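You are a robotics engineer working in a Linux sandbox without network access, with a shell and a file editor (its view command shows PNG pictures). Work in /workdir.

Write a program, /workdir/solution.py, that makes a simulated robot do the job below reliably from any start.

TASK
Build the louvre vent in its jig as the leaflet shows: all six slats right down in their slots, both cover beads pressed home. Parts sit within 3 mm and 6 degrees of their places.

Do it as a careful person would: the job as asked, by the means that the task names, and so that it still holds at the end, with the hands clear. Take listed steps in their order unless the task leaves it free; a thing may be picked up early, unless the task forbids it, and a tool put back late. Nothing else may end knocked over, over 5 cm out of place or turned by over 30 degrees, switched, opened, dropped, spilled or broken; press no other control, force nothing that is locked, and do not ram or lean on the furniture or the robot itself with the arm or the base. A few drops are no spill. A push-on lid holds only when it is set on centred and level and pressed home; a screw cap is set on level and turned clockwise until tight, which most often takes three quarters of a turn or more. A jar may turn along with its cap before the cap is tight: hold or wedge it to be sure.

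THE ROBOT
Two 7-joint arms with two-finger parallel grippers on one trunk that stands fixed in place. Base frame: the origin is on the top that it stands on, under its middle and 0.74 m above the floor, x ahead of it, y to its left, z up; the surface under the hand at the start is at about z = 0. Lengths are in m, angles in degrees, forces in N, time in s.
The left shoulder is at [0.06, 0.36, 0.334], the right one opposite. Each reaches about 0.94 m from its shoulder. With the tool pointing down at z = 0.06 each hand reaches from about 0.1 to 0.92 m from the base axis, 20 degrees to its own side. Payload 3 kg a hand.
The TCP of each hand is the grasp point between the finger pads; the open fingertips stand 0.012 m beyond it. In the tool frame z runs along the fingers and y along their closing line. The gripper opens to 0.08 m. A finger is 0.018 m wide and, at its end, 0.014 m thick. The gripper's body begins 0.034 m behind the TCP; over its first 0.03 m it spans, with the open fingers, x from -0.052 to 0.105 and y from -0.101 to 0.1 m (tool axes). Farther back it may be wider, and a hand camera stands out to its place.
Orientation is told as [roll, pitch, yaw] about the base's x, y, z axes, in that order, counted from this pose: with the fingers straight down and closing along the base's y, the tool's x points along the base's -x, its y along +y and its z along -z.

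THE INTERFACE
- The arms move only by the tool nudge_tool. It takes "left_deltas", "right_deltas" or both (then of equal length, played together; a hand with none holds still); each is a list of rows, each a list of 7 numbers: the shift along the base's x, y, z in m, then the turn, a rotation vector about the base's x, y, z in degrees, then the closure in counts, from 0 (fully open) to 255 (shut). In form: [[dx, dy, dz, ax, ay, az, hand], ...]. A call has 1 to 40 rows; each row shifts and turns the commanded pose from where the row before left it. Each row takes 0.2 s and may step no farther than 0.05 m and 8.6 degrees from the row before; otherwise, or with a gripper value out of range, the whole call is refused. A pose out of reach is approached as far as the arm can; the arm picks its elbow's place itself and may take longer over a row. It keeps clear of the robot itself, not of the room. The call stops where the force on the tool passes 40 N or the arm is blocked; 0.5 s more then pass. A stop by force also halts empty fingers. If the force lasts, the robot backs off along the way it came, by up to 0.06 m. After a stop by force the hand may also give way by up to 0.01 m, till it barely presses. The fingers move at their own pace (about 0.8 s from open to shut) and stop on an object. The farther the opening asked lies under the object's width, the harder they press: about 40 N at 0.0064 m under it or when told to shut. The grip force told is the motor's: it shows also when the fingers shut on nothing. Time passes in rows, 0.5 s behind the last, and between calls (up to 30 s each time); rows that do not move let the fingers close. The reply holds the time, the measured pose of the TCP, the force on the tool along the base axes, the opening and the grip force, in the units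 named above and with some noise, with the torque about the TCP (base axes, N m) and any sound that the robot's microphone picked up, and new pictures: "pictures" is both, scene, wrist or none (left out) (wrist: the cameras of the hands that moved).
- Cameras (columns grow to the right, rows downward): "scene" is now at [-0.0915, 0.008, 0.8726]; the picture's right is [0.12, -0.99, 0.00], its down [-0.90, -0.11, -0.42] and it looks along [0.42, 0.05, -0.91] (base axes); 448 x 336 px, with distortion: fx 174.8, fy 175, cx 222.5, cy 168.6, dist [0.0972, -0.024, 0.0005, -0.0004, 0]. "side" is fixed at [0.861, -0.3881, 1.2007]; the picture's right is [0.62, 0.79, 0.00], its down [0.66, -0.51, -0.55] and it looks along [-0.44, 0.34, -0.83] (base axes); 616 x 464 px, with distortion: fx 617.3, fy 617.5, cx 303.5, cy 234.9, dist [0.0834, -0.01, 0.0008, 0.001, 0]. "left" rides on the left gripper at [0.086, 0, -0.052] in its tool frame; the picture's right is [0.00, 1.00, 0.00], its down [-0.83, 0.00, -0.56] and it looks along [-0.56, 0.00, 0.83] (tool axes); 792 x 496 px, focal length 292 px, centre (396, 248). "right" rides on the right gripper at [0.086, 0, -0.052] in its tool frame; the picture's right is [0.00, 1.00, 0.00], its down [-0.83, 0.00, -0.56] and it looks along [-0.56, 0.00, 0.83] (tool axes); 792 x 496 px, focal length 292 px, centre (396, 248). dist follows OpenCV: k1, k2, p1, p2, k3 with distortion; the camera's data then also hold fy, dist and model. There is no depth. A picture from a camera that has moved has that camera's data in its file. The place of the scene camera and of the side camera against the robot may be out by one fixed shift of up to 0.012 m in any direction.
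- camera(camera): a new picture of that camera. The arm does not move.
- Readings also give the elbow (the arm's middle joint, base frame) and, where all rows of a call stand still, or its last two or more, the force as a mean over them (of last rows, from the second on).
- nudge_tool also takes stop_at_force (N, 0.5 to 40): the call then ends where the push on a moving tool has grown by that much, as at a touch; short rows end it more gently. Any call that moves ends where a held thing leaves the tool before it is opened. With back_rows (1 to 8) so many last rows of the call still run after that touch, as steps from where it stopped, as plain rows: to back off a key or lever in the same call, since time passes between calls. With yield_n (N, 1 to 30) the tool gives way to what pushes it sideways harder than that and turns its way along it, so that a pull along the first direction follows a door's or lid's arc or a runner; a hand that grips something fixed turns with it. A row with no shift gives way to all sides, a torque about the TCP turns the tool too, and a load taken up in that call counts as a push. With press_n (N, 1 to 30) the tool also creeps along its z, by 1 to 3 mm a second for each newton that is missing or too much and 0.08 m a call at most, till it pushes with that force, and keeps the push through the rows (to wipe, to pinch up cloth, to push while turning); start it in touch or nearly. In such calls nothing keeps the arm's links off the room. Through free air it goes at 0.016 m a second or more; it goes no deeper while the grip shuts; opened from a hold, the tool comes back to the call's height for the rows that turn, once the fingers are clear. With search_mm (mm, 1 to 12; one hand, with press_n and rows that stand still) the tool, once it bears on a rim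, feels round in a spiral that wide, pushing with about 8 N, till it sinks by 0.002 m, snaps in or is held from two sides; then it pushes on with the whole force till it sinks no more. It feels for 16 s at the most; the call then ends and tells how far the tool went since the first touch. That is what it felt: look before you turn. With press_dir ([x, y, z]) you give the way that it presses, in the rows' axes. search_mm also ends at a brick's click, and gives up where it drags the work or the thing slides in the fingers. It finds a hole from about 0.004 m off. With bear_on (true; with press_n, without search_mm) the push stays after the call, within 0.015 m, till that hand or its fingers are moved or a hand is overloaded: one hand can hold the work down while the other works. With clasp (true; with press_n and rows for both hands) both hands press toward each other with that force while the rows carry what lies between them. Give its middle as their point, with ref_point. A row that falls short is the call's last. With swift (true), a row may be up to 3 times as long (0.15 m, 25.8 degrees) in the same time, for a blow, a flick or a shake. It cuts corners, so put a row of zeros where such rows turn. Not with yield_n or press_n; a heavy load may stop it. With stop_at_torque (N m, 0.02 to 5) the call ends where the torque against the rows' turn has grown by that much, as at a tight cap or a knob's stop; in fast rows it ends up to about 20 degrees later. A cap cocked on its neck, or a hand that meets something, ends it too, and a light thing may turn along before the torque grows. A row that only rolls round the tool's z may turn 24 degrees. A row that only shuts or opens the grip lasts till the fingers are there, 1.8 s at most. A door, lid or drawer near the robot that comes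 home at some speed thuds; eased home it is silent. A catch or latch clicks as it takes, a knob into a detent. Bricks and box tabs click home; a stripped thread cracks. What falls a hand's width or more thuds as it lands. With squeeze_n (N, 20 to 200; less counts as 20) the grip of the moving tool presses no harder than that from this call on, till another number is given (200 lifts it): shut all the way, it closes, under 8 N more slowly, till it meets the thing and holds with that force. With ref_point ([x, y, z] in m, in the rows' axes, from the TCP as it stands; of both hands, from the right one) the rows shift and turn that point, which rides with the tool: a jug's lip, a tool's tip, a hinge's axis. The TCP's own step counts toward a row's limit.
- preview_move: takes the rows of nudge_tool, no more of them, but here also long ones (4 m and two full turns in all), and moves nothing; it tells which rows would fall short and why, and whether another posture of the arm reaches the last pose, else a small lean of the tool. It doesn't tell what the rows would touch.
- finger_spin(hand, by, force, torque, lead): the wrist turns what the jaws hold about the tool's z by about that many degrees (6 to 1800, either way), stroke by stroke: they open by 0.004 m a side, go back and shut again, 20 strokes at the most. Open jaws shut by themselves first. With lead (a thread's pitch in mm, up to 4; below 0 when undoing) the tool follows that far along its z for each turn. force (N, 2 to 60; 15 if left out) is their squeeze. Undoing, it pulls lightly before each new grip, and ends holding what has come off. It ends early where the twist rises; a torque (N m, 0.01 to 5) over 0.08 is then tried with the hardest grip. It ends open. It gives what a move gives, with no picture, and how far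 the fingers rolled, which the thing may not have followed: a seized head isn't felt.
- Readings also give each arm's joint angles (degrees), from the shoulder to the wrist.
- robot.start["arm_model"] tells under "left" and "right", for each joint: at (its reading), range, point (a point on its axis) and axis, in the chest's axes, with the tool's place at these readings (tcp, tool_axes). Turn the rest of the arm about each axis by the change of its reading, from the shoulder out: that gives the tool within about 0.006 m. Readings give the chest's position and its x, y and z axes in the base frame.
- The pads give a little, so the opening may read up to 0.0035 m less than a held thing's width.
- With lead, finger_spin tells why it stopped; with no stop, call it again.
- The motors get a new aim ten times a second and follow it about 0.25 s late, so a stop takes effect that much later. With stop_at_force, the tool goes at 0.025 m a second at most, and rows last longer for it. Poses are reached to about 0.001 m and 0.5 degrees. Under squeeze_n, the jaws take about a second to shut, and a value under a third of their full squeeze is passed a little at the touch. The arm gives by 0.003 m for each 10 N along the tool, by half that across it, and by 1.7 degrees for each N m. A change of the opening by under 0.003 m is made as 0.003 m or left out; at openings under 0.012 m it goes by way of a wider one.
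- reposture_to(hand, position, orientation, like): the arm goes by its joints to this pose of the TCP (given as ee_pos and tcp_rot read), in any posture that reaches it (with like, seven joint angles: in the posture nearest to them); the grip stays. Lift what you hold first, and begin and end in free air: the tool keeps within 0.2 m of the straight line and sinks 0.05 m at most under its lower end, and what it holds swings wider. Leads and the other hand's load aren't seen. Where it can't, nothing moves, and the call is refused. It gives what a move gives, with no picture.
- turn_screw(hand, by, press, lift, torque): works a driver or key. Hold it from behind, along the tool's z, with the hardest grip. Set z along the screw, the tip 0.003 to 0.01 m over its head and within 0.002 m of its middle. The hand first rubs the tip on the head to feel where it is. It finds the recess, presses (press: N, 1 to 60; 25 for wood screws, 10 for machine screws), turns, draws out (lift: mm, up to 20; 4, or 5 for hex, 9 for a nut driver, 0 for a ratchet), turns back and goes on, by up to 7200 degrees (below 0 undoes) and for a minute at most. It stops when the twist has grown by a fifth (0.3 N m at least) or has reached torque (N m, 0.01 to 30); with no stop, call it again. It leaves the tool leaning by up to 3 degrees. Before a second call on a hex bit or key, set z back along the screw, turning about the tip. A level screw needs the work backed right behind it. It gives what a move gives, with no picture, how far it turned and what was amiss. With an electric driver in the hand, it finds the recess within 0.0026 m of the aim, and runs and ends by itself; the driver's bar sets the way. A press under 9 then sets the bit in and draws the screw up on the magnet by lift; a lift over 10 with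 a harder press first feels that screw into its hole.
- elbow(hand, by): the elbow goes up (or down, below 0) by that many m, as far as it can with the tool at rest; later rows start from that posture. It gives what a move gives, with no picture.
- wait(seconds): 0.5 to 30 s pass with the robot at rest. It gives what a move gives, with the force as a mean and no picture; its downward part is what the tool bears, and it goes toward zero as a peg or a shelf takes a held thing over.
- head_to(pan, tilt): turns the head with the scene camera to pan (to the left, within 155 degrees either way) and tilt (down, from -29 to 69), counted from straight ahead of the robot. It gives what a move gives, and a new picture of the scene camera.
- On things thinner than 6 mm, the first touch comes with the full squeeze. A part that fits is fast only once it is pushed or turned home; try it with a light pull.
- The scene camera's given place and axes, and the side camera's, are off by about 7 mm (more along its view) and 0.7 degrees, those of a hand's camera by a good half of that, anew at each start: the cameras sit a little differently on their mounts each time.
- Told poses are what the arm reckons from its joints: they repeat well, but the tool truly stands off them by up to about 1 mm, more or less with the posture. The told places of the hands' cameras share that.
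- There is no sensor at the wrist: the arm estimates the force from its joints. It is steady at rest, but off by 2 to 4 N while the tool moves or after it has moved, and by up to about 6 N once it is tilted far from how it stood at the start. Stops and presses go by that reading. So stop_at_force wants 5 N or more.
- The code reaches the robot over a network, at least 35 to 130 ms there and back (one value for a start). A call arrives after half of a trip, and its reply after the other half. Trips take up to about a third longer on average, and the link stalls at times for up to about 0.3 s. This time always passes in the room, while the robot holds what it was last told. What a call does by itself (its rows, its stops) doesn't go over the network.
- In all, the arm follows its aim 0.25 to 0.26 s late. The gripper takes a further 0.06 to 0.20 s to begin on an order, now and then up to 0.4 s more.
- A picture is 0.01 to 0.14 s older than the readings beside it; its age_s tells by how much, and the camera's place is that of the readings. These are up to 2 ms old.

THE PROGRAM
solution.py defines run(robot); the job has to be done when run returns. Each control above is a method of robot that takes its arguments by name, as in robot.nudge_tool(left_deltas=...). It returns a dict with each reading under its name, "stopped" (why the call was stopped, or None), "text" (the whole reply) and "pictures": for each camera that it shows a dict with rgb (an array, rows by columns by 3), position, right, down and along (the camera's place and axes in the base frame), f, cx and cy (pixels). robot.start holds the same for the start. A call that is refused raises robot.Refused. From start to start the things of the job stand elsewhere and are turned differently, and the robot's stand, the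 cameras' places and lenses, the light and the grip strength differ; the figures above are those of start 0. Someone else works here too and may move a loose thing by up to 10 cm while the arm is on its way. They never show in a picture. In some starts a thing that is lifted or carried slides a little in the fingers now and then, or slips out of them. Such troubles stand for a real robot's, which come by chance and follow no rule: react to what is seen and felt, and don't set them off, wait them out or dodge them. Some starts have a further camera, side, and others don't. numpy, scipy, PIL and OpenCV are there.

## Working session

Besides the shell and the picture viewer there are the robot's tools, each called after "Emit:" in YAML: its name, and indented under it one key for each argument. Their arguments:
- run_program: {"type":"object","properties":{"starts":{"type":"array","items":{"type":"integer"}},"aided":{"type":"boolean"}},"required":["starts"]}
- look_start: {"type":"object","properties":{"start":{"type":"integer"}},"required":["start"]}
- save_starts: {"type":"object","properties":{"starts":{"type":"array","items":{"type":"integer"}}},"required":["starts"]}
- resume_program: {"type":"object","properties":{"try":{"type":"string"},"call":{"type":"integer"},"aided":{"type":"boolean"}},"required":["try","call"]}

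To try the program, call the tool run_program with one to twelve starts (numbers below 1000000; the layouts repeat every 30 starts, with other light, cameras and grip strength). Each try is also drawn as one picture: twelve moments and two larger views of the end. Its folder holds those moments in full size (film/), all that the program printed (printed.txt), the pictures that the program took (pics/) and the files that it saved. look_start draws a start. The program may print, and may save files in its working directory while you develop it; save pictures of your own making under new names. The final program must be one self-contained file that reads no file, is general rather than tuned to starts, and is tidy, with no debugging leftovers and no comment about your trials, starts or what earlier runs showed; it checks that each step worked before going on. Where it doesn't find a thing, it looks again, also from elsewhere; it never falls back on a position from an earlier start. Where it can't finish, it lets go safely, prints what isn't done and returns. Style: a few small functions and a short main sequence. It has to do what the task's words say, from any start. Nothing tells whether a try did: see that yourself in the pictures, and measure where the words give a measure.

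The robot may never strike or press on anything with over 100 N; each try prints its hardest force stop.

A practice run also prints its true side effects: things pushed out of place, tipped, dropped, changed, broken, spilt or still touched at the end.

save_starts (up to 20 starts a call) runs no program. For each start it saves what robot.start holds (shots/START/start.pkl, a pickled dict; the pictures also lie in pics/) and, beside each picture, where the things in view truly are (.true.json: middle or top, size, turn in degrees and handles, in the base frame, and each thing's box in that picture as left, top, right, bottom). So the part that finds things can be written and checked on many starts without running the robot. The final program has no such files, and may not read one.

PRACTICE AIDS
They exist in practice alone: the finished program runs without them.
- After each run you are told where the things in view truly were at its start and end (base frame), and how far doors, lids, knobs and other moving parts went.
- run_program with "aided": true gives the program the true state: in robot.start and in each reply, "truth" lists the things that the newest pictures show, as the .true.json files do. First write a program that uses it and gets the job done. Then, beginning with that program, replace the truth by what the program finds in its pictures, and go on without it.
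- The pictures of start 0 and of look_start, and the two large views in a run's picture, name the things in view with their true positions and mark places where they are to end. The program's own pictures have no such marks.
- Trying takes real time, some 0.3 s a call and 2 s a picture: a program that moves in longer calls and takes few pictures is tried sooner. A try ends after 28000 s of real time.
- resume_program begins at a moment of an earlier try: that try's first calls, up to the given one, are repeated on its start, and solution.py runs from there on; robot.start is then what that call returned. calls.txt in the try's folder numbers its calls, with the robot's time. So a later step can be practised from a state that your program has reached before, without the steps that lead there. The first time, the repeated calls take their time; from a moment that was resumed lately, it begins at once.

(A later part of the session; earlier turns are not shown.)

```bash
cd /workdir/dev; ls; wc src/main.py; sed -n 1,330p src/main.py
```

```text
br.sh
devtail.py
drops.py
ed.py
exp10.py
exp11.py
exp12.py
exp2.py
exp3.py
exp4.py
exp5.py
exp6.py
exp7.py
exp8.py
exp9.py
exp_tail.py
fit.png
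fit.py
kin.py
leaf.png
lg.sh
lib.py
m_scene.png
m_side.png
mk.sh
mk10.sh
mkres.py
mont.py
multi.py
pr.sh
pv.sh
rail.png
sheet.py
show.py
src
stats_tail.py
summ.py
t.png
t1.py
t10.py
t11.py
t12.py
t13.py
t14.py
t15.py
t16.py
t17.py
t18.py
t19.py
t2.py
t20.py
t21.py
t3.py
t4.py
t5.py
t6.py
t7.py
t8.py
t9.py
tile.py
tv.py
v.py
zoom.py
zoom2.py
  821  5226 39000 src/main.py
"""Builds the louvre vent: six slats into the frame's sloping slots, then a cover bead onto each rail."""
import contextlib
import itertools

import cv2
import numpy as np
from scipy.optimize import least_squares
from scipy.spatial.transform import Rotation

# The kit, in metres. The frame's origin is the middle of its top face, its slots slope down toward +y.
# Slats and beads have their origin in the middle, x along their length and y across the faces that are gripped.
FRAME_TOP = 0.056
FRAME_OUTER, FRAME_INNER = (0.089, 0.118), (0.059, 0.099)
SLOTS = 0.0567 - 0.029 * np.arange(6)
SLOT_MOUTH, SLOT_DEPTH = 0.00935, 0.007
HOLE, HOLE_RADIUS = (0.074, 0.085), 0.00315
BOARD_TOP, BOARD_EDGE = -0.036, 0.1325
RACK_TOP, NOTCH_DEPTH = BOARD_TOP + 0.015, 0.012
INNER_NOTCH, BEAD_BLOCKS = 0.195, 0.37

CELL = 0.002


def pose(at=(0, 0, 0), roll=0, pitch=0, yaw=0):
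    m = np.eye(4)
    m[:3, :3] = Rotation.from_euler("xyz", [roll, pitch, yaw], degrees=True).as_matrix()
    m[:3, 3] = at
    return m


def shifted(m, by):
    """The pose moved by six numbers: mm along and degrees about its own axes."""
    step = pose(np.asarray(by[:3]) / 1000)
    step[:3, :3] = Rotation.from_rotvec(by[3:], degrees=True).as_matrix()
    return m @ step


def offset(a, b):
    """The six numbers that shift pose a to pose b."""
    d = np.linalg.inv(a) @ b
    return np.r_[d[:3, 3] * 1000, Rotation.from_matrix(d[:3, :3]).as_rotvec(degrees=True)]


def apply(m, points):
    return np.asarray(points) @ m[:3, :3].T + m[:3, 3]


def raised(m, height):
    return pose((0, 0, height)) @ m


def distance(a, b):
    return np.linalg.norm(a[:3, 3] - b[:3, 3])


def heading(m):
    return np.degrees(np.arctan2(m[1, 0], m[0, 0]))


def level(m, toward=0):
    """The pose set level, and turned end for end if that brings its yaw nearer to toward."""
    return pose(m[:3, 3], yaw=toward + (heading(m) - toward + 90) % 180 - 90)


class View:
    """A hand camera's picture; mount is the correction to the camera's told place."""

    def __init__(self, picture, mount):
        colour = cv2.GaussianBlur(picture["rgb"].astype(np.float32), (0, 0), 0.7)
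        red, _, blue = colour.transpose(2, 0, 1)
        self.shade = np.log(cv2.GaussianBlur(colour, (0, 0), 0.7) + 20)
        self.wood = red - 0.7 * blue
        self.tint = (red - blue) / (red + blue + 150)
        self.told = pose(picture["position"])
        axes = np.column_stack([picture[k] for k in ("right", "down", "along")])
        self.told[:3, :3] = Rotation.from_matrix(axes).as_matrix()
        self.lens = np.array([[picture["f"], 0, picture["cx"] - 0.5], [0, picture["f"], picture["cy"] - 0.5], [0, 0, 1]])
        self.finger_row = picture["cy"] + 0.21 * picture["f"]
        self.mount = mount

    def matrix(self, body):
        return self.lens @ (np.linalg.inv(shifted(self.told, self.mount)) @ body)[:3]

    def project(self, body, points):
        m = self.matrix(body)
        p = points @ m[:, :3].T + m[:, 3]
        return p[:, :2] / np.maximum(p[:, 2:], 1e-3)

    def on_plane(self, image, plane, cells):
        """The image as it falls on the plane, so many cells to each side of its origin; rows run along x."""
        grid = np.array([[0, CELL, -cells * CELL], [CELL, 0, -cells * CELL], [0, 0, 0], [0, 0, 1]])
        return cv2.warpPerspective(image, self.matrix(plane) @ grid, (2 * cells + 1,) * 2,
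                                   flags=cv2.INTER_LINEAR | cv2.WARP_INVERSE_MAP, borderMode=cv2.BORDER_REPLICATE)


def sample(image, pixels):
    return cv2.remap(image, np.asarray(pixels, np.float32), None, cv2.INTER_LINEAR, borderMode=cv2.BORDER_REPLICATE)


def along_edges(edges, spacing, least):
    """Points along straight edges, at least so many on each, and the edges' directions."""
    points, directions = [], []
    for a, b in np.asarray(edges, float):
        length = np.linalg.norm(b - a)
        if length > 0.0025:
            inset, n = min(spacing / length, 1 / 3), max(least, int(length / spacing))
            points += [a + (b - a) * t for t in np.linspace(inset, 1 - inset, n)]
            directions += [(b - a) / length] * n
    return np.array(points), np.array(directions)


def frame_outline():
    """The edges of the frame's top face, each with the wood on its left as seen from above."""
    (ox, oy), (ix, iy), half = FRAME_OUTER, FRAME_INNER, SLOT_MOUTH / 2
    rail = [p for y in SLOTS for p in ((ix, y + half), (ix + SLOT_DEPTH, y + half), (ix + SLOT_DEPTH, y - half), (ix, y - half))]
    rail = [(ix, iy)] + rail + [(ix, -iy)]
    loops = [[(ox, oy), (-ox, oy), (-ox, -oy), (ox, -oy)], rail + [(-x, y) for x, y in rail[::-1]]]
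    points, directions = along_edges([((*a, 0), (*b, 0)) for loop in loops for a, b in zip(loop, loop[1:] + loop[:1])], 0.004, 2)
    a = np.linspace(0, 2 * np.pi, 12, endpoint=False)
    ring, tangents = np.c_[np.cos(a), np.sin(a), 0 * a], np.c_[np.sin(a), -np.cos(a), 0 * a]
    holes = [HOLE_RADIUS * ring + (sx * HOLE[0], sy * HOLE[1], 0) for sx in (-1, 1) for sy in (-1, 1)]
    return np.vstack([points] + holes), np.vstack([directions] + [tangents] * 4)


class Frame:
    half = (*FRAME_OUTER, 0)
    edges = frame_outline()

    def outline(self, view, body):
        return self.edges


class Part:
    """A wooden box with chamfered edges; berth is where the middle of its underside is put in the rack."""

    def __init__(self, name, half, chamfer, berth):
        self.name, self.half, self.berth = name, np.array(half), berth
        self.corners = np.array([(self.half - chamfer * (1 - face)) * signs
                                 for face in np.eye(3) for signs in itertools.product((-1, 1), repeat=3)])

    def rolled(self, quarters):
        """Its half sizes after so many quarter turns about its length."""
        return self.half[[0, 2, 1]] if quarters % 2 else self.half

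    def outline(self, view, body):
        hull = cv2.convexHull(view.project(body, self.corners).astype(np.float32), clockwise=True, returnPoints=False)[:, 0]
        return along_edges(np.stack([self.corners[hull], self.corners[np.roll(hull, -1)]], 1), 0.003, 6)


FRAME = Frame()
SLAT = Part("slat", (0.0655, 0.003, 0.020), 0.0015, (0, INNER_NOTCH, RACK_TOP - NOTCH_DEPTH))
BEAD = Part("bead", (0.118, 0.015, 0.0055), 0.0005, (0.015, INNER_NOTCH + 0.03, RACK_TOP))


def find_edges(view, shape, body, reach):
    """For the outline's points in sight: where the wood ends within reach pixels of each, and whether it does."""
    points, directions = shape.outline(view, body)
    at = view.project(body, points)
    tangent = view.project(body, points + 1e-4 * directions) - at
    tangent /= np.linalg.norm(tangent, axis=1, keepdims=True) + 1e-9
    normal = tangent[:, ::-1] * (-1, 1)
    steps = np.arange(-reach - 1, reach + 1.1, 0.5)
    lines = at[:, None] + steps[:, None] * normal[:, None]
    profile = sum(sample(view.wood, lines + k * tangent[:, None]) for k in (-1.5, 0, 1.5)) / 3
    drop = profile[:, :-2] - profile[:, 2:]
    best = np.argmax(drop[:, 1:-1], axis=1)
    before, peak, after = (drop[np.arange(len(at)), best + k] for k in range(3))
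    found = steps[best + 2] + 0.25 * (before - after) / np.minimum(before - 2 * peak + after, -1e-6)
    seen = np.all((at > 4) & (at < (view.wood.shape[1] - 5, view.finger_row)), axis=1)
    sharp = (peak > 3) & (peak >= before) & (peak >= after)
    return points[seen], normal[seen], (at + found[:, None] * normal)[seen], sharp[seen]


def fit(views, shape, guess, slack, reaches=(8, 4, 2, 2), calibrate=False):
    """Lays the shape's outline on the edges in the pictures. Gives its pose and the share of the outline that is borne out.

    slack is how far the guess may be off (mm, degrees). With calibrate, the views' common mount is fitted too.
    """
    x = np.r_[np.zeros(6), views[0].mount if calibrate else []]
    scale = np.r_[slack, [4, 4, 8, 0.5, 0.5, 0.5]][:len(x)]

    def misses(x):
        if calibrate:
            views[0].mount[:] = x[6:]
        body = shifted(guess, x[:6])
        return np.concatenate([((v.project(body, p) - at) * n).sum(1)[ok] for v, (p, n, at, ok) in zip(views, edges)])

    for reach in reaches:
        edges = [find_edges(v, shape, shifted(guess, x[:6]), reach) for v in views]
        soft = reach / 4
        x = least_squares(lambda x: np.r_[0.4 * np.arctan(misses(x) / soft), x / scale], x, x_scale=scale, max_nfev=12).x
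    return shifted(guess, x[:6]), np.sum(np.abs(misses(x)) < 1) / max(sum(len(e[0]) for e in edges), 20)


def ends_seen(view, part, body):
    """For each end of the part, whether the wood in the picture ends or changes its hue there; that tells it from longer things."""
    points, normal, at, sharp = find_edges(view, part, body, 2)
    outline, axis = view.project(body, points), np.subtract(*view.project(body, 0.01 * np.array([(1, 0, 0), (-1, 0, 0)])))
    close = sharp & (np.abs(((outline - at) * normal).sum(1)) < 1.5)

    def seen(end):
        inside, outside = sample(view.shade, [outline[end] + k * normal[end] for k in (-2.5, 2.5)])
        return np.sum(close[end]) >= max(3, 0.4 * np.sum(end)) or np.ptp(np.median(inside - outside, 0)) > 0.05

    ends = [side * normal @ axis > 0.8 * np.linalg.norm(axis) for side in (-1, 1)]
    return [np.sum(end) >= 3 and seen(end) for end in ends]


def summits(score, least):
    return np.argwhere((score == cv2.dilate(score, np.ones((15, 15)))) & (score > least))


def strongest(peaks, half, around, reach):
    """Those of the scored poses that lie within reach of around and not on top of a better one, best first."""
    found = []
    for _, peak in sorted(peaks, key=lambda p: -p[0]):
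        apart = all(np.any(np.abs(offset(f, peak)[:2]) > 1000 * np.array(half[:2]) + 20) for f in found)
        if apart and np.all(np.abs(offset(around, peak)[:2]) < 1000 * np.array(reach)):
            found.append(peak)
    return found


def search(view, half, around, reach, yaws, count=1):
    """The poses within reach (x, y) of around, at its height, where a wooden rectangle of this half size stands out most."""
    rim, margin = 3, 9
    hx, hy = (int(round(h / CELL)) for h in half[:2])
    n, pad = int(max(reach) / CELL), max(hx, hy) + margin
    cuts = np.linspace(-hx, hx, 5).astype(int)

    def mean(x0, x1, y0, y1):
        (x0, x1), (y0, y1) = sorted((x0, x1)), sorted((y0, y1))
        s = [sums[pad + i:pad + i + 2 * n + 1, pad + j:pad + j + 2 * n + 1] for i in (x0, x1) for j in (y0, y1)]
        return (s[0] - s[1] - s[2] + s[3]) / ((x1 - x0) * (y1 - y0))

    peaks = []
    for yaw in yaws:
        plane = around @ pose(yaw=yaw)
        sums = cv2.integral(view.on_plane(view.tint, plane, n + pad))
        sides = [mean(s * (hx - rim), s * hx, -hy, hy) - mean(s * hx, s * (hx + margin), -hy, hy) for s in (-1, 1)]
        sides += [mean(a, b, s * (hy - rim), s * hy) - mean(a, b, s * hy, s * (hy + margin)) for s in (-1, 1) for a, b in zip(cuts, cuts[1:])]
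        score = (np.min(sides, 0) + 0.5 * np.mean(sides, 0)).astype(np.float32)
        peaks += [(score[i, j], plane @ pose(((i - n - 0.5) * CELL, (j - n - 0.5) * CELL, 0))) for i, j in summits(score, 0.04)]
    return strongest(peaks, half, around, reach)[:count]


def evidence(views, plane, cells):
    """How well the views agree, cell by cell, that the plane holds an edge along x, an edge along y, or plain wood."""
    def of(view):
        image = view.on_plane(view.shade, plane, cells)
        slopes = (cv2.blur(cv2.Sobel(image, -1, 1, 0, ksize=1), (1, 7)), cv2.blur(cv2.Sobel(image, -1, 0, 1, ksize=1), (3, 1)))
        along, across = (cv2.dilate(np.minimum(4 * np.abs(slope).max(2), 1), np.ones((3, 3))) for slope in slopes)
        return along, across, np.minimum(-along, np.clip(5 * (image[..., 0] - image[..., 2]), 0, 1) - 1)

    return np.mean([of(view) for view in views], 0)


def survey(views, half, around, reach):
    """The poses of wooden faces of this half size that lie, level or aslant, on or a little above the plane around."""
    hx, hy, layer = *half[:2], 2 * CELL
    n, pad, layers = int(max(reach) / CELL), int(hx / CELL) + 3, 17
    marks = [[(x * hx, y * hy, 0) for x in np.linspace(-0.85, 0.85, 8) for y in (-1, 1)],
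             [(x * hx, y * hy, 0) for x in (-1, 1) for y in (-0.6, 0, 0.6)],
             [(x * hx, y * hy, 0) for x in np.linspace(-0.8, 0.8, 5) for y in (-0.55, 0, 0.55)]]
    slants = [pose((0, 0, k * layer), roll, np.degrees(np.arcsin(rise / hx)))
              for k in range(1, 13) for roll in range(-60, 61, 15) for rise in (-0.02, -0.01, 0, 0.01, 0.02)]
    slants = [(slant, [np.round(apply(slant, m) / (CELL, CELL, layer)).astype(int) for m in marks]) for slant in slants]
    slants = [(slant, cells) for slant, cells in slants if all(0 <= k < layers for k in np.vstack(cells)[:, 2])]
    peaks = []
    for yaw in np.arange(-90, 90, 0.2 / hx):
        plane = around @ pose(yaw=yaw)
        volume = np.array([evidence(views, raised(plane, k * layer), n + pad) for k in range(layers)])
        scores = np.array([sum(weight * sum(volume[k, kind, pad + i:, pad + j:][:2 * n + 1, :2 * n + 1] for i, j, k in cells[kind])
                               for kind, weight in enumerate((1 / 24, 1 / 18, 1 / 15))) for _, cells in slants])
        peaks += [(scores[:, i, j].max(), plane @ pose(((i - n) * CELL, (j - n) * CELL, 0)) @ slants[scores[:, i, j].argmax()][0])
                  for i, j in summits(scores.max(0), 0.4)]
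    return strongest(peaks, half, around, reach)[:6]


def guesses(views, part, around, reach):
    """Where a loose part may be: first what stands out from the board, flat or on edge, then what the views agree on."""
    flat = int(part.half[2] > part.half[1])
    for quarters, top in ((flat, 0.023), (1 - flat, 2 * max(part.half[1:]) + 0.005)):
        half = part.rolled(quarters)
        for face in search(views[-1], half, raised(around, top), reach, np.arange(-90, 90, 0.2 / half[0]), count=2):
            yield face @ pose((0, 0, -half[2]), roll=90 * quarters)
    tilts = [pose(), pose(roll=25), pose(roll=-25), pose(pitch=12), pose(pitch=-12)]
    for tilt, face in itertools.product(tilts, survey(views, part.rolled(flat), around, reach)):
        yield face @ tilt @ pose((0, 0, -min(part.half)), roll=90 * flat)


def can_lie(views, part, body, frame):
    """Whether the pose is clear of the board and the frame's wood, and the views bear out the ends that should show."""
    local = np.linalg.inv(frame) @ body
    middle, ends = np.abs(local[:2, 3]), apply(local, [(end * part.half[0], 0, 0) for end in (-1, 1)])
    in_frame = local[2, 3] < 0 and all(middle < FRAME_OUTER) and any(middle > FRAME_INNER)
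    in_board = apply(local, part.corners)[:, 2].min() < BOARD_TOP - 0.006
    seen = np.sum([ends_seen(view, part, body) for view in views], 0) >= 2
    beyond_board = np.abs(ends[:, 0]) > BOARD_EDGE - 0.012
    among_slats = np.all(np.abs(ends[:, :2]) < np.add(FRAME_INNER, 0.003), axis=1) & (ends[:, 2] < -0.005) & (ends[::-1, 2] > 0)
    return any(seen) and all(seen | beyond_board | among_slats) and not in_frame and not in_board


def pick_out(views, part, around, reach, frame, taken):
    """The pose of a loose part within reach of around and away from the taken poses, or None."""
    best, best_support = None, 0.5
    for guess in guesses(views, part, around, reach):
        body, support = fit(views, part, guess, [6, 7, 7, 8, 4, 4])
        if support > best_support and can_lie(views, part, body, frame) and all(distance(body, t) > 0.008 for t in taken):
            best, best_support = body, support
        if best_support > 0.8:
            break
    return best


def dowels_on_top(views, bead):
    """Whether something stands out at the dowels' places on the bead's +z side."""
    lines = np.array([[(end * HOLE[1] + x, 0, BEAD.half[2] + 0.005) for x in np.linspace(-0.008, 0.008, 17)] for end in (-1, 1)])
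    profiles = [sample(view.shade, [view.project(bead, line) for line in lines]) for view in views]
    return np.median(np.ptp(np.mean(profiles, 3), axis=2)) > 0.13


SLAT_GRIP, BEAD_GRIP = pose((0, 0, 0.023), pitch=17), pose((0, 0, 0.0115), pitch=20)
FINGERTIPS = pose((0, 0, 0.0146), pitch=10)
CAMERA = (-0.086, 0, 0.052)
END_GRIP = 0.012
PLACES = [(0, 0.3), (0, 0.14), (0, -0.04), (0.08, 0.27), (-0.08, 0.27), (0.08, 0.04), (-0.08, 0.04), (0, 0.44)]
ELBOW_UP = [0, -22, 0, 137, 0, 81, 0]
TRIES = 6
```

```bash
cd /workdir/dev; sed -n 331,620p src/main.py
```

```text
class Trouble(Exception):
    """A step has not worked out."""


class Hand:
    """An arm with its gripper and camera, and the frame's pose as this arm has measured it."""

    def __init__(self, robot, side):
        self.robot, self.side, self.sign = robot, side, 1 if side == "left" else -1
        self.partner, self.frame, self.mount = None, None, np.zeros(6)
        self.closure = 0
        self.held_width, self.safe_place = 0, None
        self.snapped = False
        self.read(robot.start)
        self.aim = self.pose

    def read(self, reply):
        self.reply = reply
        self.pose = pose(reply[self.side + "_ee_pos"], *reply[self.side + "_tcp_rot"])
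        self.opening = reply[self.side + "_opening"]
        self.snapped |= any(line.startswith("heard") and "snap" in line for line in reply["text"].splitlines())

    def send(self, rows, **options):
        """Plays the rows and tells whether something stopped them."""
        self.read(self.robot.nudge_tool(**{self.side + "_deltas": [[*map(float, r), self.closure] for r in rows]}, **options))
        if self.reply["stopped"]:
            self.aim = self.pose
        if self.held_width and self.opening < self.held_width / 2:
            self.held_width = self.opening if self.opening > 0.003 else 0
            raise Trouble("the part has slipped")
        return bool(self.reply["stopped"])

    def rest(self, rows=1, **options):
        return self.send([[0] * 6] * rows, **options)

    def step(self, target, pace=0.04, rest=0, **options):
        """One straight move. It counts from the commanded pose, round which the measured one scatters, in whole tenths of a mm."""
        shift = target[:3, 3] - self.aim[:3, 3]
        turn = Rotation.from_matrix(target[:3, :3] @ self.aim[:3, :3].T).as_rotvec(degrees=True)
        n = int(min(36, max(np.linalg.norm(shift) / pace, np.linalg.norm(turn) / 8) + 1))
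        rows = np.diff(np.c_[np.linspace(0, shift, n + 1).round(4), np.linspace(0, turn, n + 1).round(2)], axis=0)
        stopped = self.send([*rows] + [[0] * 6] * rest, **options)
        self.aim = self.pose if stopped or self.miss(target) > 1.5 else shifted(target, 0.25 * offset(target, self.pose))
        return stopped

    def miss(self, target):
        """How far (mm) the tool, or a point a few cm from it, is off the target."""
        d = offset(self.pose, target)
        return max(np.linalg.norm(d[:3]), np.linalg.norm(d[3:]))

    def move(self, target, **options):
        for _ in range(3):
            if self.step(target, **options):
                raise Trouble(f"the {self.side} hand was stopped on its way")
            if self.miss(target) < 1.5:
                return
        if self.miss(target) > 3:
            raise Trouble(f"the {self.side} hand does not reach its aim")

    def rise(self, height):
        self.move(raised(self.aim, height), pace=0.01)

    def view(self):
        self.rest(2, pictures="wrist")
        return View(self.reply["pictures"][self.side], self.mount)

    def view_from(self, target):
        self.move(target, rest=2, pictures="wrist")
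        return View(self.reply["pictures"][self.side], self.mount)

    def look(self, spot, height):
        """A picture from this far along the spot's z, with the spot well clear of the fingers."""
        return self.view_from(spot @ pose((0, 0, height), pitch=21) @ np.linalg.inv(pose(CAMERA)))

    def spot(self, x=0, y=0, z=0):
        """A level pose, counted from the frame, with y toward this hand's side."""
        return level(self.frame) @ pose((x, y * self.sign, z))

    def shut(self, width=0, askew=False):
        """Shuts the fingers and tells whether they hold a part of this width. One that lies askew may settle any way up."""
        self.closure = 255
        self.rest()
        if askew:
            self.rest(15)
        least, most = (0.003, width + 0.012) if askew else (0.85 * width - 0.003, width + 0.004)
        self.held_width = min(width, self.opening) if least < self.opening < most else 0
        return self.held_width > 0

    def let_go(self):
        self.held_width, self.closure = 0, int(255 * max(0, 1 - (self.opening + 0.015) / 0.08))
        self.rest()

    def grasp(self, target, width, askew=False, way=pose((0, 0, 0.04))):
        """Comes in along the way with open fingers, and shuts them on a part of this width."""
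        self.closure = int(255 * (1 - (width + 0.02) / 0.08))
        self.move(way @ target, rest=2)
        self.step(target, pace=0.004, stop_at_force=10)
        if self.miss(target) > 5 or not self.shut(width, askew):
            self.let_go()
            self.move(way @ self.aim, pace=0.01)
            raise Trouble("the fingers did not close on the part")

    def take(self, part, grip, width):
        """Picks up the part and gives the hand's pose against it; the pads settle it across its width."""
        self.grasp(part @ grip, width)
        self.safe_place = self.pose
        self.rise(0.065)
        return shifted(grip, offset(part @ grip, self.safe_place) * (1, 0, 1, 0, 1, 0))

    def set_down(self):
        """Lowers what is held to its safe place, feeling a little to each side for a notch."""
        self.move(raised(self.safe_place, 0.065))
        for aside in (0, 0.002, -0.002, 0):
            place = pose((0, aside, -0.001)) @ self.safe_place
            self.move(raised(place, 0.021), pace=0.01)
            self.step(place, pace=0.002, stop_at_force=6)
            if self.miss(place) < 9:
                break
        self.let_go()
        self.rise(0.065)

    def withdraw(self):
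        """Gets clear of the work, and takes what is held to a safe place."""
        self.step(raised(self.pose, max(0.02, FRAME_TOP + 0.07 - self.pose[2, 3])), pace=0.01)
        if self.held_width:
            self.set_down()

    def park(self):
        """Goes up and out to its own side, empty if it can, and straightens the arm if the elbow has wandered."""
        home = pose((0.42, 0.44 * self.sign, 0.34), pitch=17)
        if self.miss(home) < 10 and not self.held_width:
            return
        with contextlib.suppress(Trouble):
            self.withdraw()
        with contextlib.suppress(Trouble, self.robot.Refused):
            self.step(raised(self.pose, max(0, 0.27 - self.pose[2, 3])))
            self.step(home)
            if abs(self.reply[self.side + "_joint angles"][2]) > 25:
                self.read(self.robot.reposture_to(hand=self.side, position=home[:3, 3].tolist(), orientation=[0, 17, 0], like=ELBOW_UP))
                self.aim = self.pose


def find_frame(hand):
    for place in ((0.35, 0), (0.35, 0.2 * hand.sign), (0.35, -0.2 * hand.sign), (0.5, 0)):
        around = pose((*place, FRAME_TOP))
        for rough in search(hand.look(around, 0.38), FRAME.half, around, (0.15, 0.3), range(-90, 90, 3), count=2):
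            view = hand.look(rough, 0.32)
            for guess in search(view, FRAME.half, rough, (0.03, 0.03), range(-4, 5)):
                fits = [fit([view], FRAME, guess @ pose(yaw=yaw), [8, 8, 12, 0.3, 0.3, 2], (12, 8, 4, 2, 2)) for yaw in (0, 180)]
                frame, support = max(fits, key=lambda f: f[1])
                if support > 0.6:
                    return frame, view
    raise Trouble("the frame is not to be seen")


def calibrate(hand):
    """Finds the frame, and how the hand's camera sits on its mount, from views turned and tilted about the frame."""
    def refit():
        flat = pose((*frame[:2, 3], FRAME_TOP), yaw=heading(frame))
        return fit(views, FRAME, flat, [8, 8, 1, 0.1, 0.1, 2], (14, 8, 4, 2, 2), calibrate=True)

    hand.mount[:] = 0
    frame, view = find_frame(hand)
    views, s = [view], hand.sign
    frame, support = refit()
    for turn in (pose((0, 0.12 * s, 0.02)), pose((0, 0, 0.02), yaw=-30 * s), pose(yaw=-90 * s), pose(roll=28)):
        views.append(hand.look(level(frame) @ turn, 0.2))
        frame, support = refit()
    if support < 0.6:
        raise Trouble(f"the {hand.side} camera's views of the frame do not agree")
    hand.frame = frame


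def refresh(hand, view):
    """Follows the frame, which has some play in its jig."""
    frame, support = fit([view], FRAME, hand.frame, [2, 2, 1, 0.03, 0.03, 0.5], (12, 6, 3, 2))
    if support > 0.45:
        hand.frame = frame


def find_slat(hand):
    """The nearest slat that stands upright in or on this hand's rack, or None."""
    around = hand.spot(0, 0.25, RACK_TOP - NOTCH_DEPTH + SLAT.half[2] + 0.018)
    for height in (0.2, 0.3):
        found = search(hand.look(around, height), SLAT.half, around, (0.04, 0.1), range(-9, 10, 3), count=4)
        for rough in sorted(found, key=lambda g: abs(offset(hand.frame, g)[1])):
            view = hand.look(rough, 0.175)
            for guess, lift in itertools.product(search(view, SLAT.half, rough, (0.04, 0.016), range(-3, 4)), (0, NOTCH_DEPTH)):
                slat, support = fit([view], SLAT, raised(guess, lift - 0.018), [8, 3, 1, 0.5, 0.3, 2])
                if support > 0.45 and all(ends_seen(view, SLAT, slat)):
                    return slat
    return None


def slat_in_slot(frame, slot, proud=0):
    return frame @ pose((0, SLOTS[slot], 0), roll=45) @ pose((0, 0, proud - 0.0238))


def slat_at_mouth(frame, slot, back):
    """A slat leaning less than its slot, back by this much from where its edge wedges in the slot's mouth."""
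    lean = 31
    skew = np.radians(45 - lean)
    wedge = 0.0015 + (SLOT_MOUTH * np.sqrt(0.5) - 2 * SLAT.half[1] * np.cos(skew)) / np.sin(skew)
    lip = np.array([0, SLOTS[slot] + SLOT_MOUTH / 2, 0]) + back * np.sqrt(0.5) * np.array([0, -1, 1])
    return frame @ pose(lip, roll=lean) @ pose((0, -SLAT.half[1], SLAT.half[2] - wedge))


def facing(m):
    """The pose of a part, turned end for end if its x points back at the robot."""
    return m if m[0, 0] > 0 else m @ pose(yaw=180)


def look_at_slot(hand, slot):
    """How far the slat in the slot stands proud at its higher end, or None if the slot is empty."""
    view = hand.look(level(hand.frame @ pose((0, SLOTS[slot], 0))), 0.18)
    refresh(hand, view)
    guesses = [slat_in_slot(hand.frame, slot, proud) for proud in np.arange(0, 0.036, 0.004)]
    slat, support = max((fit([view], SLAT, guess, [0.1, 0.1, 3, 0.1, 2, 0.1], (4, 2, 2)) for guess in guesses), key=lambda f: f[1])
    off = offset(guesses[0], slat)
    return off[2] / 1000 + SLAT.half[0] * abs(np.radians(off[4])) if support > 0.25 else None


def insert_slat(hand, slot):
    """Sets a slat's lower edge in the slot's mouth and lets it slide down."""
    def at(back, aside=0):
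        return pose((aside, 0.0004, 0)) @ facing(slat_at_mouth(hand.frame, slot, back)) @ grip

    slat = find_slat(hand)
    if slat is None:
        raise Trouble("no upright slat is to be seen")
    grip = hand.take(raised(level(slat @ pose((0, 0, 0.018))), -0.018), SLAT_GRIP, 2 * SLAT.half[1])
    view = hand.view_from(pose((0.014, 0, 0.012)) @ at(0.016) @ pose(pitch=3))
    refresh(hand, view)
    slat, _ = fit([view], SLAT, hand.pose @ np.linalg.inv(grip), [0.1, 2, 0.7, 0.3, 0.1, 0.3], (10, 5, 2, 2))
    grip = np.linalg.inv(slat) @ hand.pose
    for back, aside in ((0.016, 0), (0.011, -0.0012), (0.011, 0.0012)):
        hand.move(at(back, aside), pace=0.02)
        hand.step(at(0, aside), pace=0.001, stop_at_force=6)
        if hand.miss(at(0, aside)) < 4.5:
            hand.let_go()
            hand.rest(2)
            if not hand.shut(2 * SLAT.half[1]):
                return hand.rise(0.03)
    hand.move(at(0.016), pace=0.004)
    raise Trouble("the slat does not enter its slot")


def push_slat(hand, slot, proud):
    """Pushes the slat down along its slot with the shut fingertips."""
    top = pose((0, 0.003, SLAT.half[2] + 0.001))
    start, end = (level(slat_in_slot(hand.frame, slot, p) @ top) @ FINGERTIPS for p in (proud + 0.01, -0.002))
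    hand.shut()
    hand.move(raised(start, 0.02))
    hand.move(start, pace=0.01)
    hand.step(end, pace=0.0015, stop_at_force=10)
    hand.rise(0.03)


def fit_slat(hand, slot):
    proud = look_at_slot(hand, slot)
    if proud is None:
        insert_slat(hand, slot)
        proud = look_at_slot(hand, slot)
    if proud is not None and proud > 0.0018:
        push_slat(hand, slot, proud)
        proud = look_at_slot(hand, slot)
    if proud is None or proud > 0.0018:
        raise Trouble("the slat is not down in its slot")


def find_loose(hand, part, places, taken):
    """The pose of a part that lies near one of these places and away from the taken poses, or None."""
    def look_round(spot, margin, reach):
        views = [hand.look(spot @ pose((0, aside, 0)), 2.2 * (part.half[0] + margin)) for aside in (0.08, -0.08, 0)]
        return views, pick_out(views, part, raised(spot, FRAME_TOP + BOARD_TOP - spot[2, 3]), reach, hand.spot(), taken)

    for x, y in places:
        views, body = look_round(hand.spot(x, y, BOARD_TOP), 0.06, (0.1, 0.13))
        if body is not None:
            toward_leaflet = max(0, body[0, 3] - hand.spot(0.08)[0, 3])
            views, body = look_round(level(body, -30 * hand.sign), 0.015 + toward_leaflet, (0.02, 0.02))
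        if body is not None:
            body = body @ pose(roll=180 * (body[2, 2] < 0))
            return body @ pose(roll=180 * (part is BEAD and dowels_on_top(views, body)))
    return None


def roll_of(body):
    return np.degrees(np.arctan2(body[2, 1], body[2, 2]))
```

```bash
cd /workdir/dev; sed -n '621,$p' src/main.py; cat mk.sh; cat mkres.py; cat ed.py
```

```text
def beside_frame(hand, body):
    """Whether a part lies low down between the frame and the rack, or next to a rail."""
    x, y, z = np.abs(offset(hand.spot(), body)[:3]) / 1000
    return body[2, 3] < FRAME_TOP - 0.01 and (x > FRAME_OUTER[0] or y > FRAME_OUTER[1]) and y < INNER_NOTCH - 0.01


def way_out(hand, part, body):
    """How far a part has to slide for the fingers at its far end to be over the board and clear of the frame and the bead."""
    walls = [(hand.spot(), FRAME_OUTER)] if beside_frame(hand, body) else []
    walls += [(hand.spot(0, BEAD_BLOCKS), BEAD.half[:2])] if part is SLAT else []
    fingers = apply(body @ pose(roll=-roll_of(body)), [(part.half[0] - END_GRIP - 0.013, y, 0) for y in np.linspace(-0.045, 0.045, 7)])
    overhang = fingers[:, 0].mean() - hand.spot(BOARD_EDGE)[0, 3]
    if overhang > -0.008:
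        return np.array([-overhang - 0.02, 0, 0])
    for way in np.outer(np.arange(0, 0.15, 0.004), np.round(body[:3, 0]) * (1, 1, 0)):
        if all(np.any(np.abs(fingers + way - wall[:3, 3])[:, :2] > half, axis=1).all() for wall, half in walls):
            return way
    return np.zeros(3)


def draw_out(hand, part, body, way):
    """Slides a part by the fingertips on its leading end, toward the low edge if it leans on something."""
    direction = way / np.linalg.norm(way)
    x, y, z = apply(body, (direction @ body[:3, 0] * (part.half[0] - 0.03), *(-0.7 * part.half * body[2, :3])[1:]))
    above, lowest = (pose((x, y, height), yaw=heading(body)) @ FINGERTIPS for height in (z + 0.045, FRAME_TOP + BOARD_TOP - 0.0006))
    hand.shut()
    hand.move(above)
    if hand.step(lowest, pace=0.002, stop_at_force=9):
        hand.step(pose(way + 0.008 * direction) @ hand.pose, pace=0.003, press_n=8, press_dir=[0, 0, -1])
    hand.rise(0.06)


def grip_end(hand, part, body, quarters):
    """Grips a part, however it is rolled, at its far or its raised end. Gives the hand's pose against it, roll aside."""
    half = part.rolled(quarters)
    along = (-1 if body[2, 0] < -0.15 else 1) * (half[0] - END_GRIP)
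    shoulder = apply(body @ pose(roll=-90 * quarters), [(along, side * half[1], half[2]) for side in (-1, 1)])[:, 2].min()
    tips = max(shoulder - min(2 * half[2] - 0.0005, 0.01), FRAME_TOP + BOARD_TOP + 0.0005)
    hand.grasp(pose((*apply(body, (along, 0, 0))[:2], tips + 0.0134), pitch=10, yaw=heading(body)), 2 * half[1], askew=True)
    return np.linalg.inv(body @ pose(roll=-roll_of(body))) @ hand.pose


def lift_out(hand, free_end):
    """Lifts what is held, at first along the slots if its free end is down among the slats."""
    x, y, z = apply(np.linalg.inv(hand.frame), free_end)
    if abs(x) < FRAME_OUTER[0] and SLOTS[4] < y - 0.015 < FRAME_INNER[1] and z < 0:
        hand.move(pose(hand.frame[:3, :3] @ (0, -0.03, 0.03)) @ hand.aim, pace=0.005)
    hand.rise(0.065)


def hand_over(hand, grip, half, berth):
    """The other hand takes the part over by its other two sides, so that it has these half sizes, and sets it down."""
    other, end = hand.partner, np.sign(grip[0, 3])
    offered = pose((hand.frame[0, 3] + 0.07 + 0.05 * end - grip[0, 3], 0, 0.17), roll=-45 * hand.sign)
    turned, other_grip = offered @ pose(roll=90 * hand.sign), pose((grip[0, 3] - 0.1 * end, 0, 0.6 * half[2]), pitch=20 if end < 0 else 0)
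    hand.move(offered @ grip)
    other.move(turned @ pose((0, 0, 0.15)) @ other_grip)
    other.grasp(turned @ other_grip, 2 * half[1], askew=True, way=pose(0.05 * turned[:3, 2]))
    other.safe_place = other.spot(berth[0], -berth[1], berth[2] + half[2]) @ other_grip
    hand.let_go()
    hand.move(hand.aim @ pose((0, 0, 0.1)), pace=0.02)
    hand.park()
    other.set_down()
    other.park()


def put_in_rack(hand, part, body):
    """Brings a loose part to the rack. One that lies flat on a wrong side is stood on edge, a bead on edge is let tip over."""
    quarters = round(roll_of(body) / 90)
    grip = grip_end(hand, part, body, quarters)
    if hand.opening < part.rolled(quarters)[1]:  # the squeeze has turned it on edge
        quarters += int(np.sign(roll_of(body) - 90 * quarters))
    half = part.rolled(quarters)
    on_edge = half[1] < half[2]
    hand.safe_place = hand.spot(*part.berth) @ pose((0, 0, half[2]), roll=-30 * quarters * on_edge) @ grip
    lift_out(hand, apply(body, (-np.sign(grip[0, 3]) * half[0], 0, 0)))
    if quarters and not on_edge:
        hand_over(hand, grip, part.rolled(quarters + 1), part.berth)
    else:
        hand.set_down()


def retrieve(hand, part, body):
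    """Puts a loose part in the rack, or only slides it to where it can be gripped; tells whether it is in the rack."""
    way = way_out(hand, part, body)
    if way.any():
        draw_out(hand, part, body, way)
    else:
        put_in_rack(hand, part, body)
    return not way.any()


def recover_slat(hand):
    """Brings a fallen slat back to the rack: at once from the frame, from elsewhere when the rack is empty and leaves room."""
    places = PLACES if find_slat(hand) is None else [(0, 0)]
    homes = [slat_in_slot(hand.frame, slot) for slot in range(len(SLOTS))]
    for _ in range(TRIES):
        slat = find_loose(hand, SLAT, places, homes)
        if slat is None or retrieve(hand, SLAT, slat):
            return
        x, y = offset(hand.spot(), slat)[:2] / 1000
        places = [(x + 0.05, y * hand.sign)] + places


def find_bead(hand, rail):
    """A bead that lies level with its dowels down; one that doesn't is laid so in the rack first."""
    for _ in range(TRIES):
        bead = find_loose(hand, BEAD, PLACES, [bead_on_rail(hand, -rail)])
        if bead is None:
            break
        if abs(roll_of(bead)) < 8 and abs(bead[2, 0]) < 0.03 and not beside_frame(hand, bead):
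            return level(bead, -30 * hand.sign)
        retrieve(hand, BEAD, bead)
    raise Trouble("no bead is to be had")


def bead_on_rail(hand, rail):
    return level(hand.frame @ pose((rail * HOLE[0], 0, BEAD.half[2]), yaw=90), -90 * hand.sign)


def place_bead(hand, bead, rail):
    """Sets a bead on the rail with both dowels in their holes."""
    def held(view):
        return fit([view], BEAD, hand.pose @ np.linalg.inv(grip), [0.1, 2, 3, 0.1, 2, 1], (10, 5, 2, 2))[0]

    grip = hand.take(bead, BEAD_GRIP, 2 * BEAD.half[1])
    hand.move(hand.spot(0, 0.12, 0.06) @ grip)
    for _ in range(3):
        view = hand.view_from(raised(bead_on_rail(hand, rail), 0.028) @ grip @ pose(pitch=3))
        refresh(hand, view)
        grip = np.linalg.inv(held(view)) @ hand.pose
        home = bead_on_rail(hand, rail)
        hand.move(raised(home, 0.013) @ grip, pace=0.02)
        hand.step(raised(home, 0.002) @ grip, pace=0.001, stop_at_force=5)
        if offset(home, hand.pose @ np.linalg.inv(grip))[2] > 3.5:
            hand.rest(5, press_n=8, press_dir=[0, 0, -1], search_mm=3)
        off = offset(home, held(hand.view()))
        if hand.snapped or off[2] + 1000 * HOLE[1] * abs(np.radians(off[4])) < 5:
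            hand.let_go()
            return hand.rise(0.035)
        hand.rise(0.012)
    raise Trouble("the bead's dowels do not find their holes")


def press_bead(hand, rail):
    """Presses on the bead's middle with the shut fingertips until it snaps home."""
    touch = bead_on_rail(hand, rail) @ pose((0, 0, BEAD.half[2])) @ FINGERTIPS
    hand.shut()
    hand.move(raised(touch, 0.012))
    hand.step(raised(touch, -0.016), pace=0.001, stop_at_force=30)
    hand.rise(0.035)
    if not hand.snapped:
        raise Trouble("the bead has not snapped home")


def fit_bead(hand, rail):
    if not hand.snapped:
        refresh(hand, hand.look(hand.spot() @ pose(yaw=-90 * hand.sign), 0.2))
        bead = find_bead(hand, rail)
        if distance(bead, bead_on_rail(hand, rail)) > 0.005:
            place_bead(hand, bead, rail)
    press_bead(hand, rail)


def attempt(step, hand, *args):
    """Runs a step with the other arm out of the way, and tells whether it has worked."""
    try:
        hand.partner.park()
        step(hand, *args)
        return True
    except (Trouble, hand.robot.Refused) as trouble:
        print(f"{step.__name__}: {trouble}")
        for arm in 2 * sorted((hand, hand.partner), key=lambda h: h.held_width):
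            arm.park()
        return False


def keep_trying(step, hand, *args, remedy=None):
    for _ in range(TRIES):
        if attempt(step, hand, *args):
            return True
        if remedy:
            attempt(remedy, hand)
    return False


def run(robot):
    left, right = Hand(robot, "left"), Hand(robot, "right")
    left.partner, right.partner = right, left
    slats = [(f"slat {slot + 1}", recover_slat, fit_slat, left if slot < 3 else right, slot) for slot in range(len(SLOTS))]
    to_do = [(f"measuring with the {hand.side} hand", None, calibrate, hand) for hand in (right, left)]
    to_do += slats + [(f"a last check of {name}", *step) for name, *step in slats[-2::-1]]
    to_do += [("the far bead", None, fit_bead, left, 1), ("the near bead", None, fit_bead, right, -1)]
    right.park()
    while to_do and keep_trying(*to_do[0][2:], remedy=to_do[0][1]):
        to_do.pop(0)
    if to_do:
        print("Not done:", ", ".join(name for name, *_ in to_do))
    left.park()
    right.park()
#!/bin/bash
cd /workdir; cat dev/src/main.py dev/devtail.py > solution.py; python3 -c "import ast;ast.parse(open('solution.py').read())"
"""mkres.py RUN call 'code' : builds solution.py that resumes with the run's calibration and runs the code (left, right are defined)"""
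import sys,pickle,subprocess
run,call,code=sys.argv[1],int(sys.argv[2]),sys.argv[3]
d='/workdir/runs/'+run
side={int(l.split()[0]):l.split()[1] for l in open(d+'/log.txt') if l[:1].isdigit()}
cal={}
for f in pickle.load(open(d+'/fits.pkl','rb')):
    if f['name']=='frame' and f['calls'][-1]<=call and f['sup']>.6: cal[side[f['calls'][-1]]]=(f['pose'].tolist(),f['mount'].tolist())
subprocess.run('/workdir/dev/mk.sh')
open('/workdir/solution.py','a').write('''

TRIES = 3
def _run(robot):
    left, right = Hand(robot, "left"), Hand(robot, "right")
    left.partner, right.partner = right, left
    for hand, (frame, mount) in ((left, %r), (right, %r)):
        hand.frame, hand.mount[:] = np.array(frame), mount
    %s
    left.park(); right.park()
'''%(cal['l'],cal['r'],code))
P='/workdir/dev/src/main.py'
s=open(P).read()
def rep(a,b,n=1):
    global s
    assert s.count(a)>=1,a
    if n: assert s.count(a)==n,(a,s.count(a))
    s=s.replace(a,b); open(P,'w').write(s)
def fn(name,new):
    """replace a top-level function"""
    global s
    i=s.index('\ndef %s('%name)+1; j=s.find('\n\n\n',i); j=len(s)-1 if j<0 else j
    s=s[:i]+new.strip('\n')+s[j:] if new.strip() else s[:i]+s[j+3:]
    open(P,'w').write(s)
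def meth(name,new):
    global s
    i=s.index('\n    def %s('%name)+1; j=min(x for x in (s.find('\n\n    def ',i),s.find('\n\n\n',i)) if x>0)
    s=s[:i]+new.strip('\n')+s[j:]
    open(P,'w').write(s)
```

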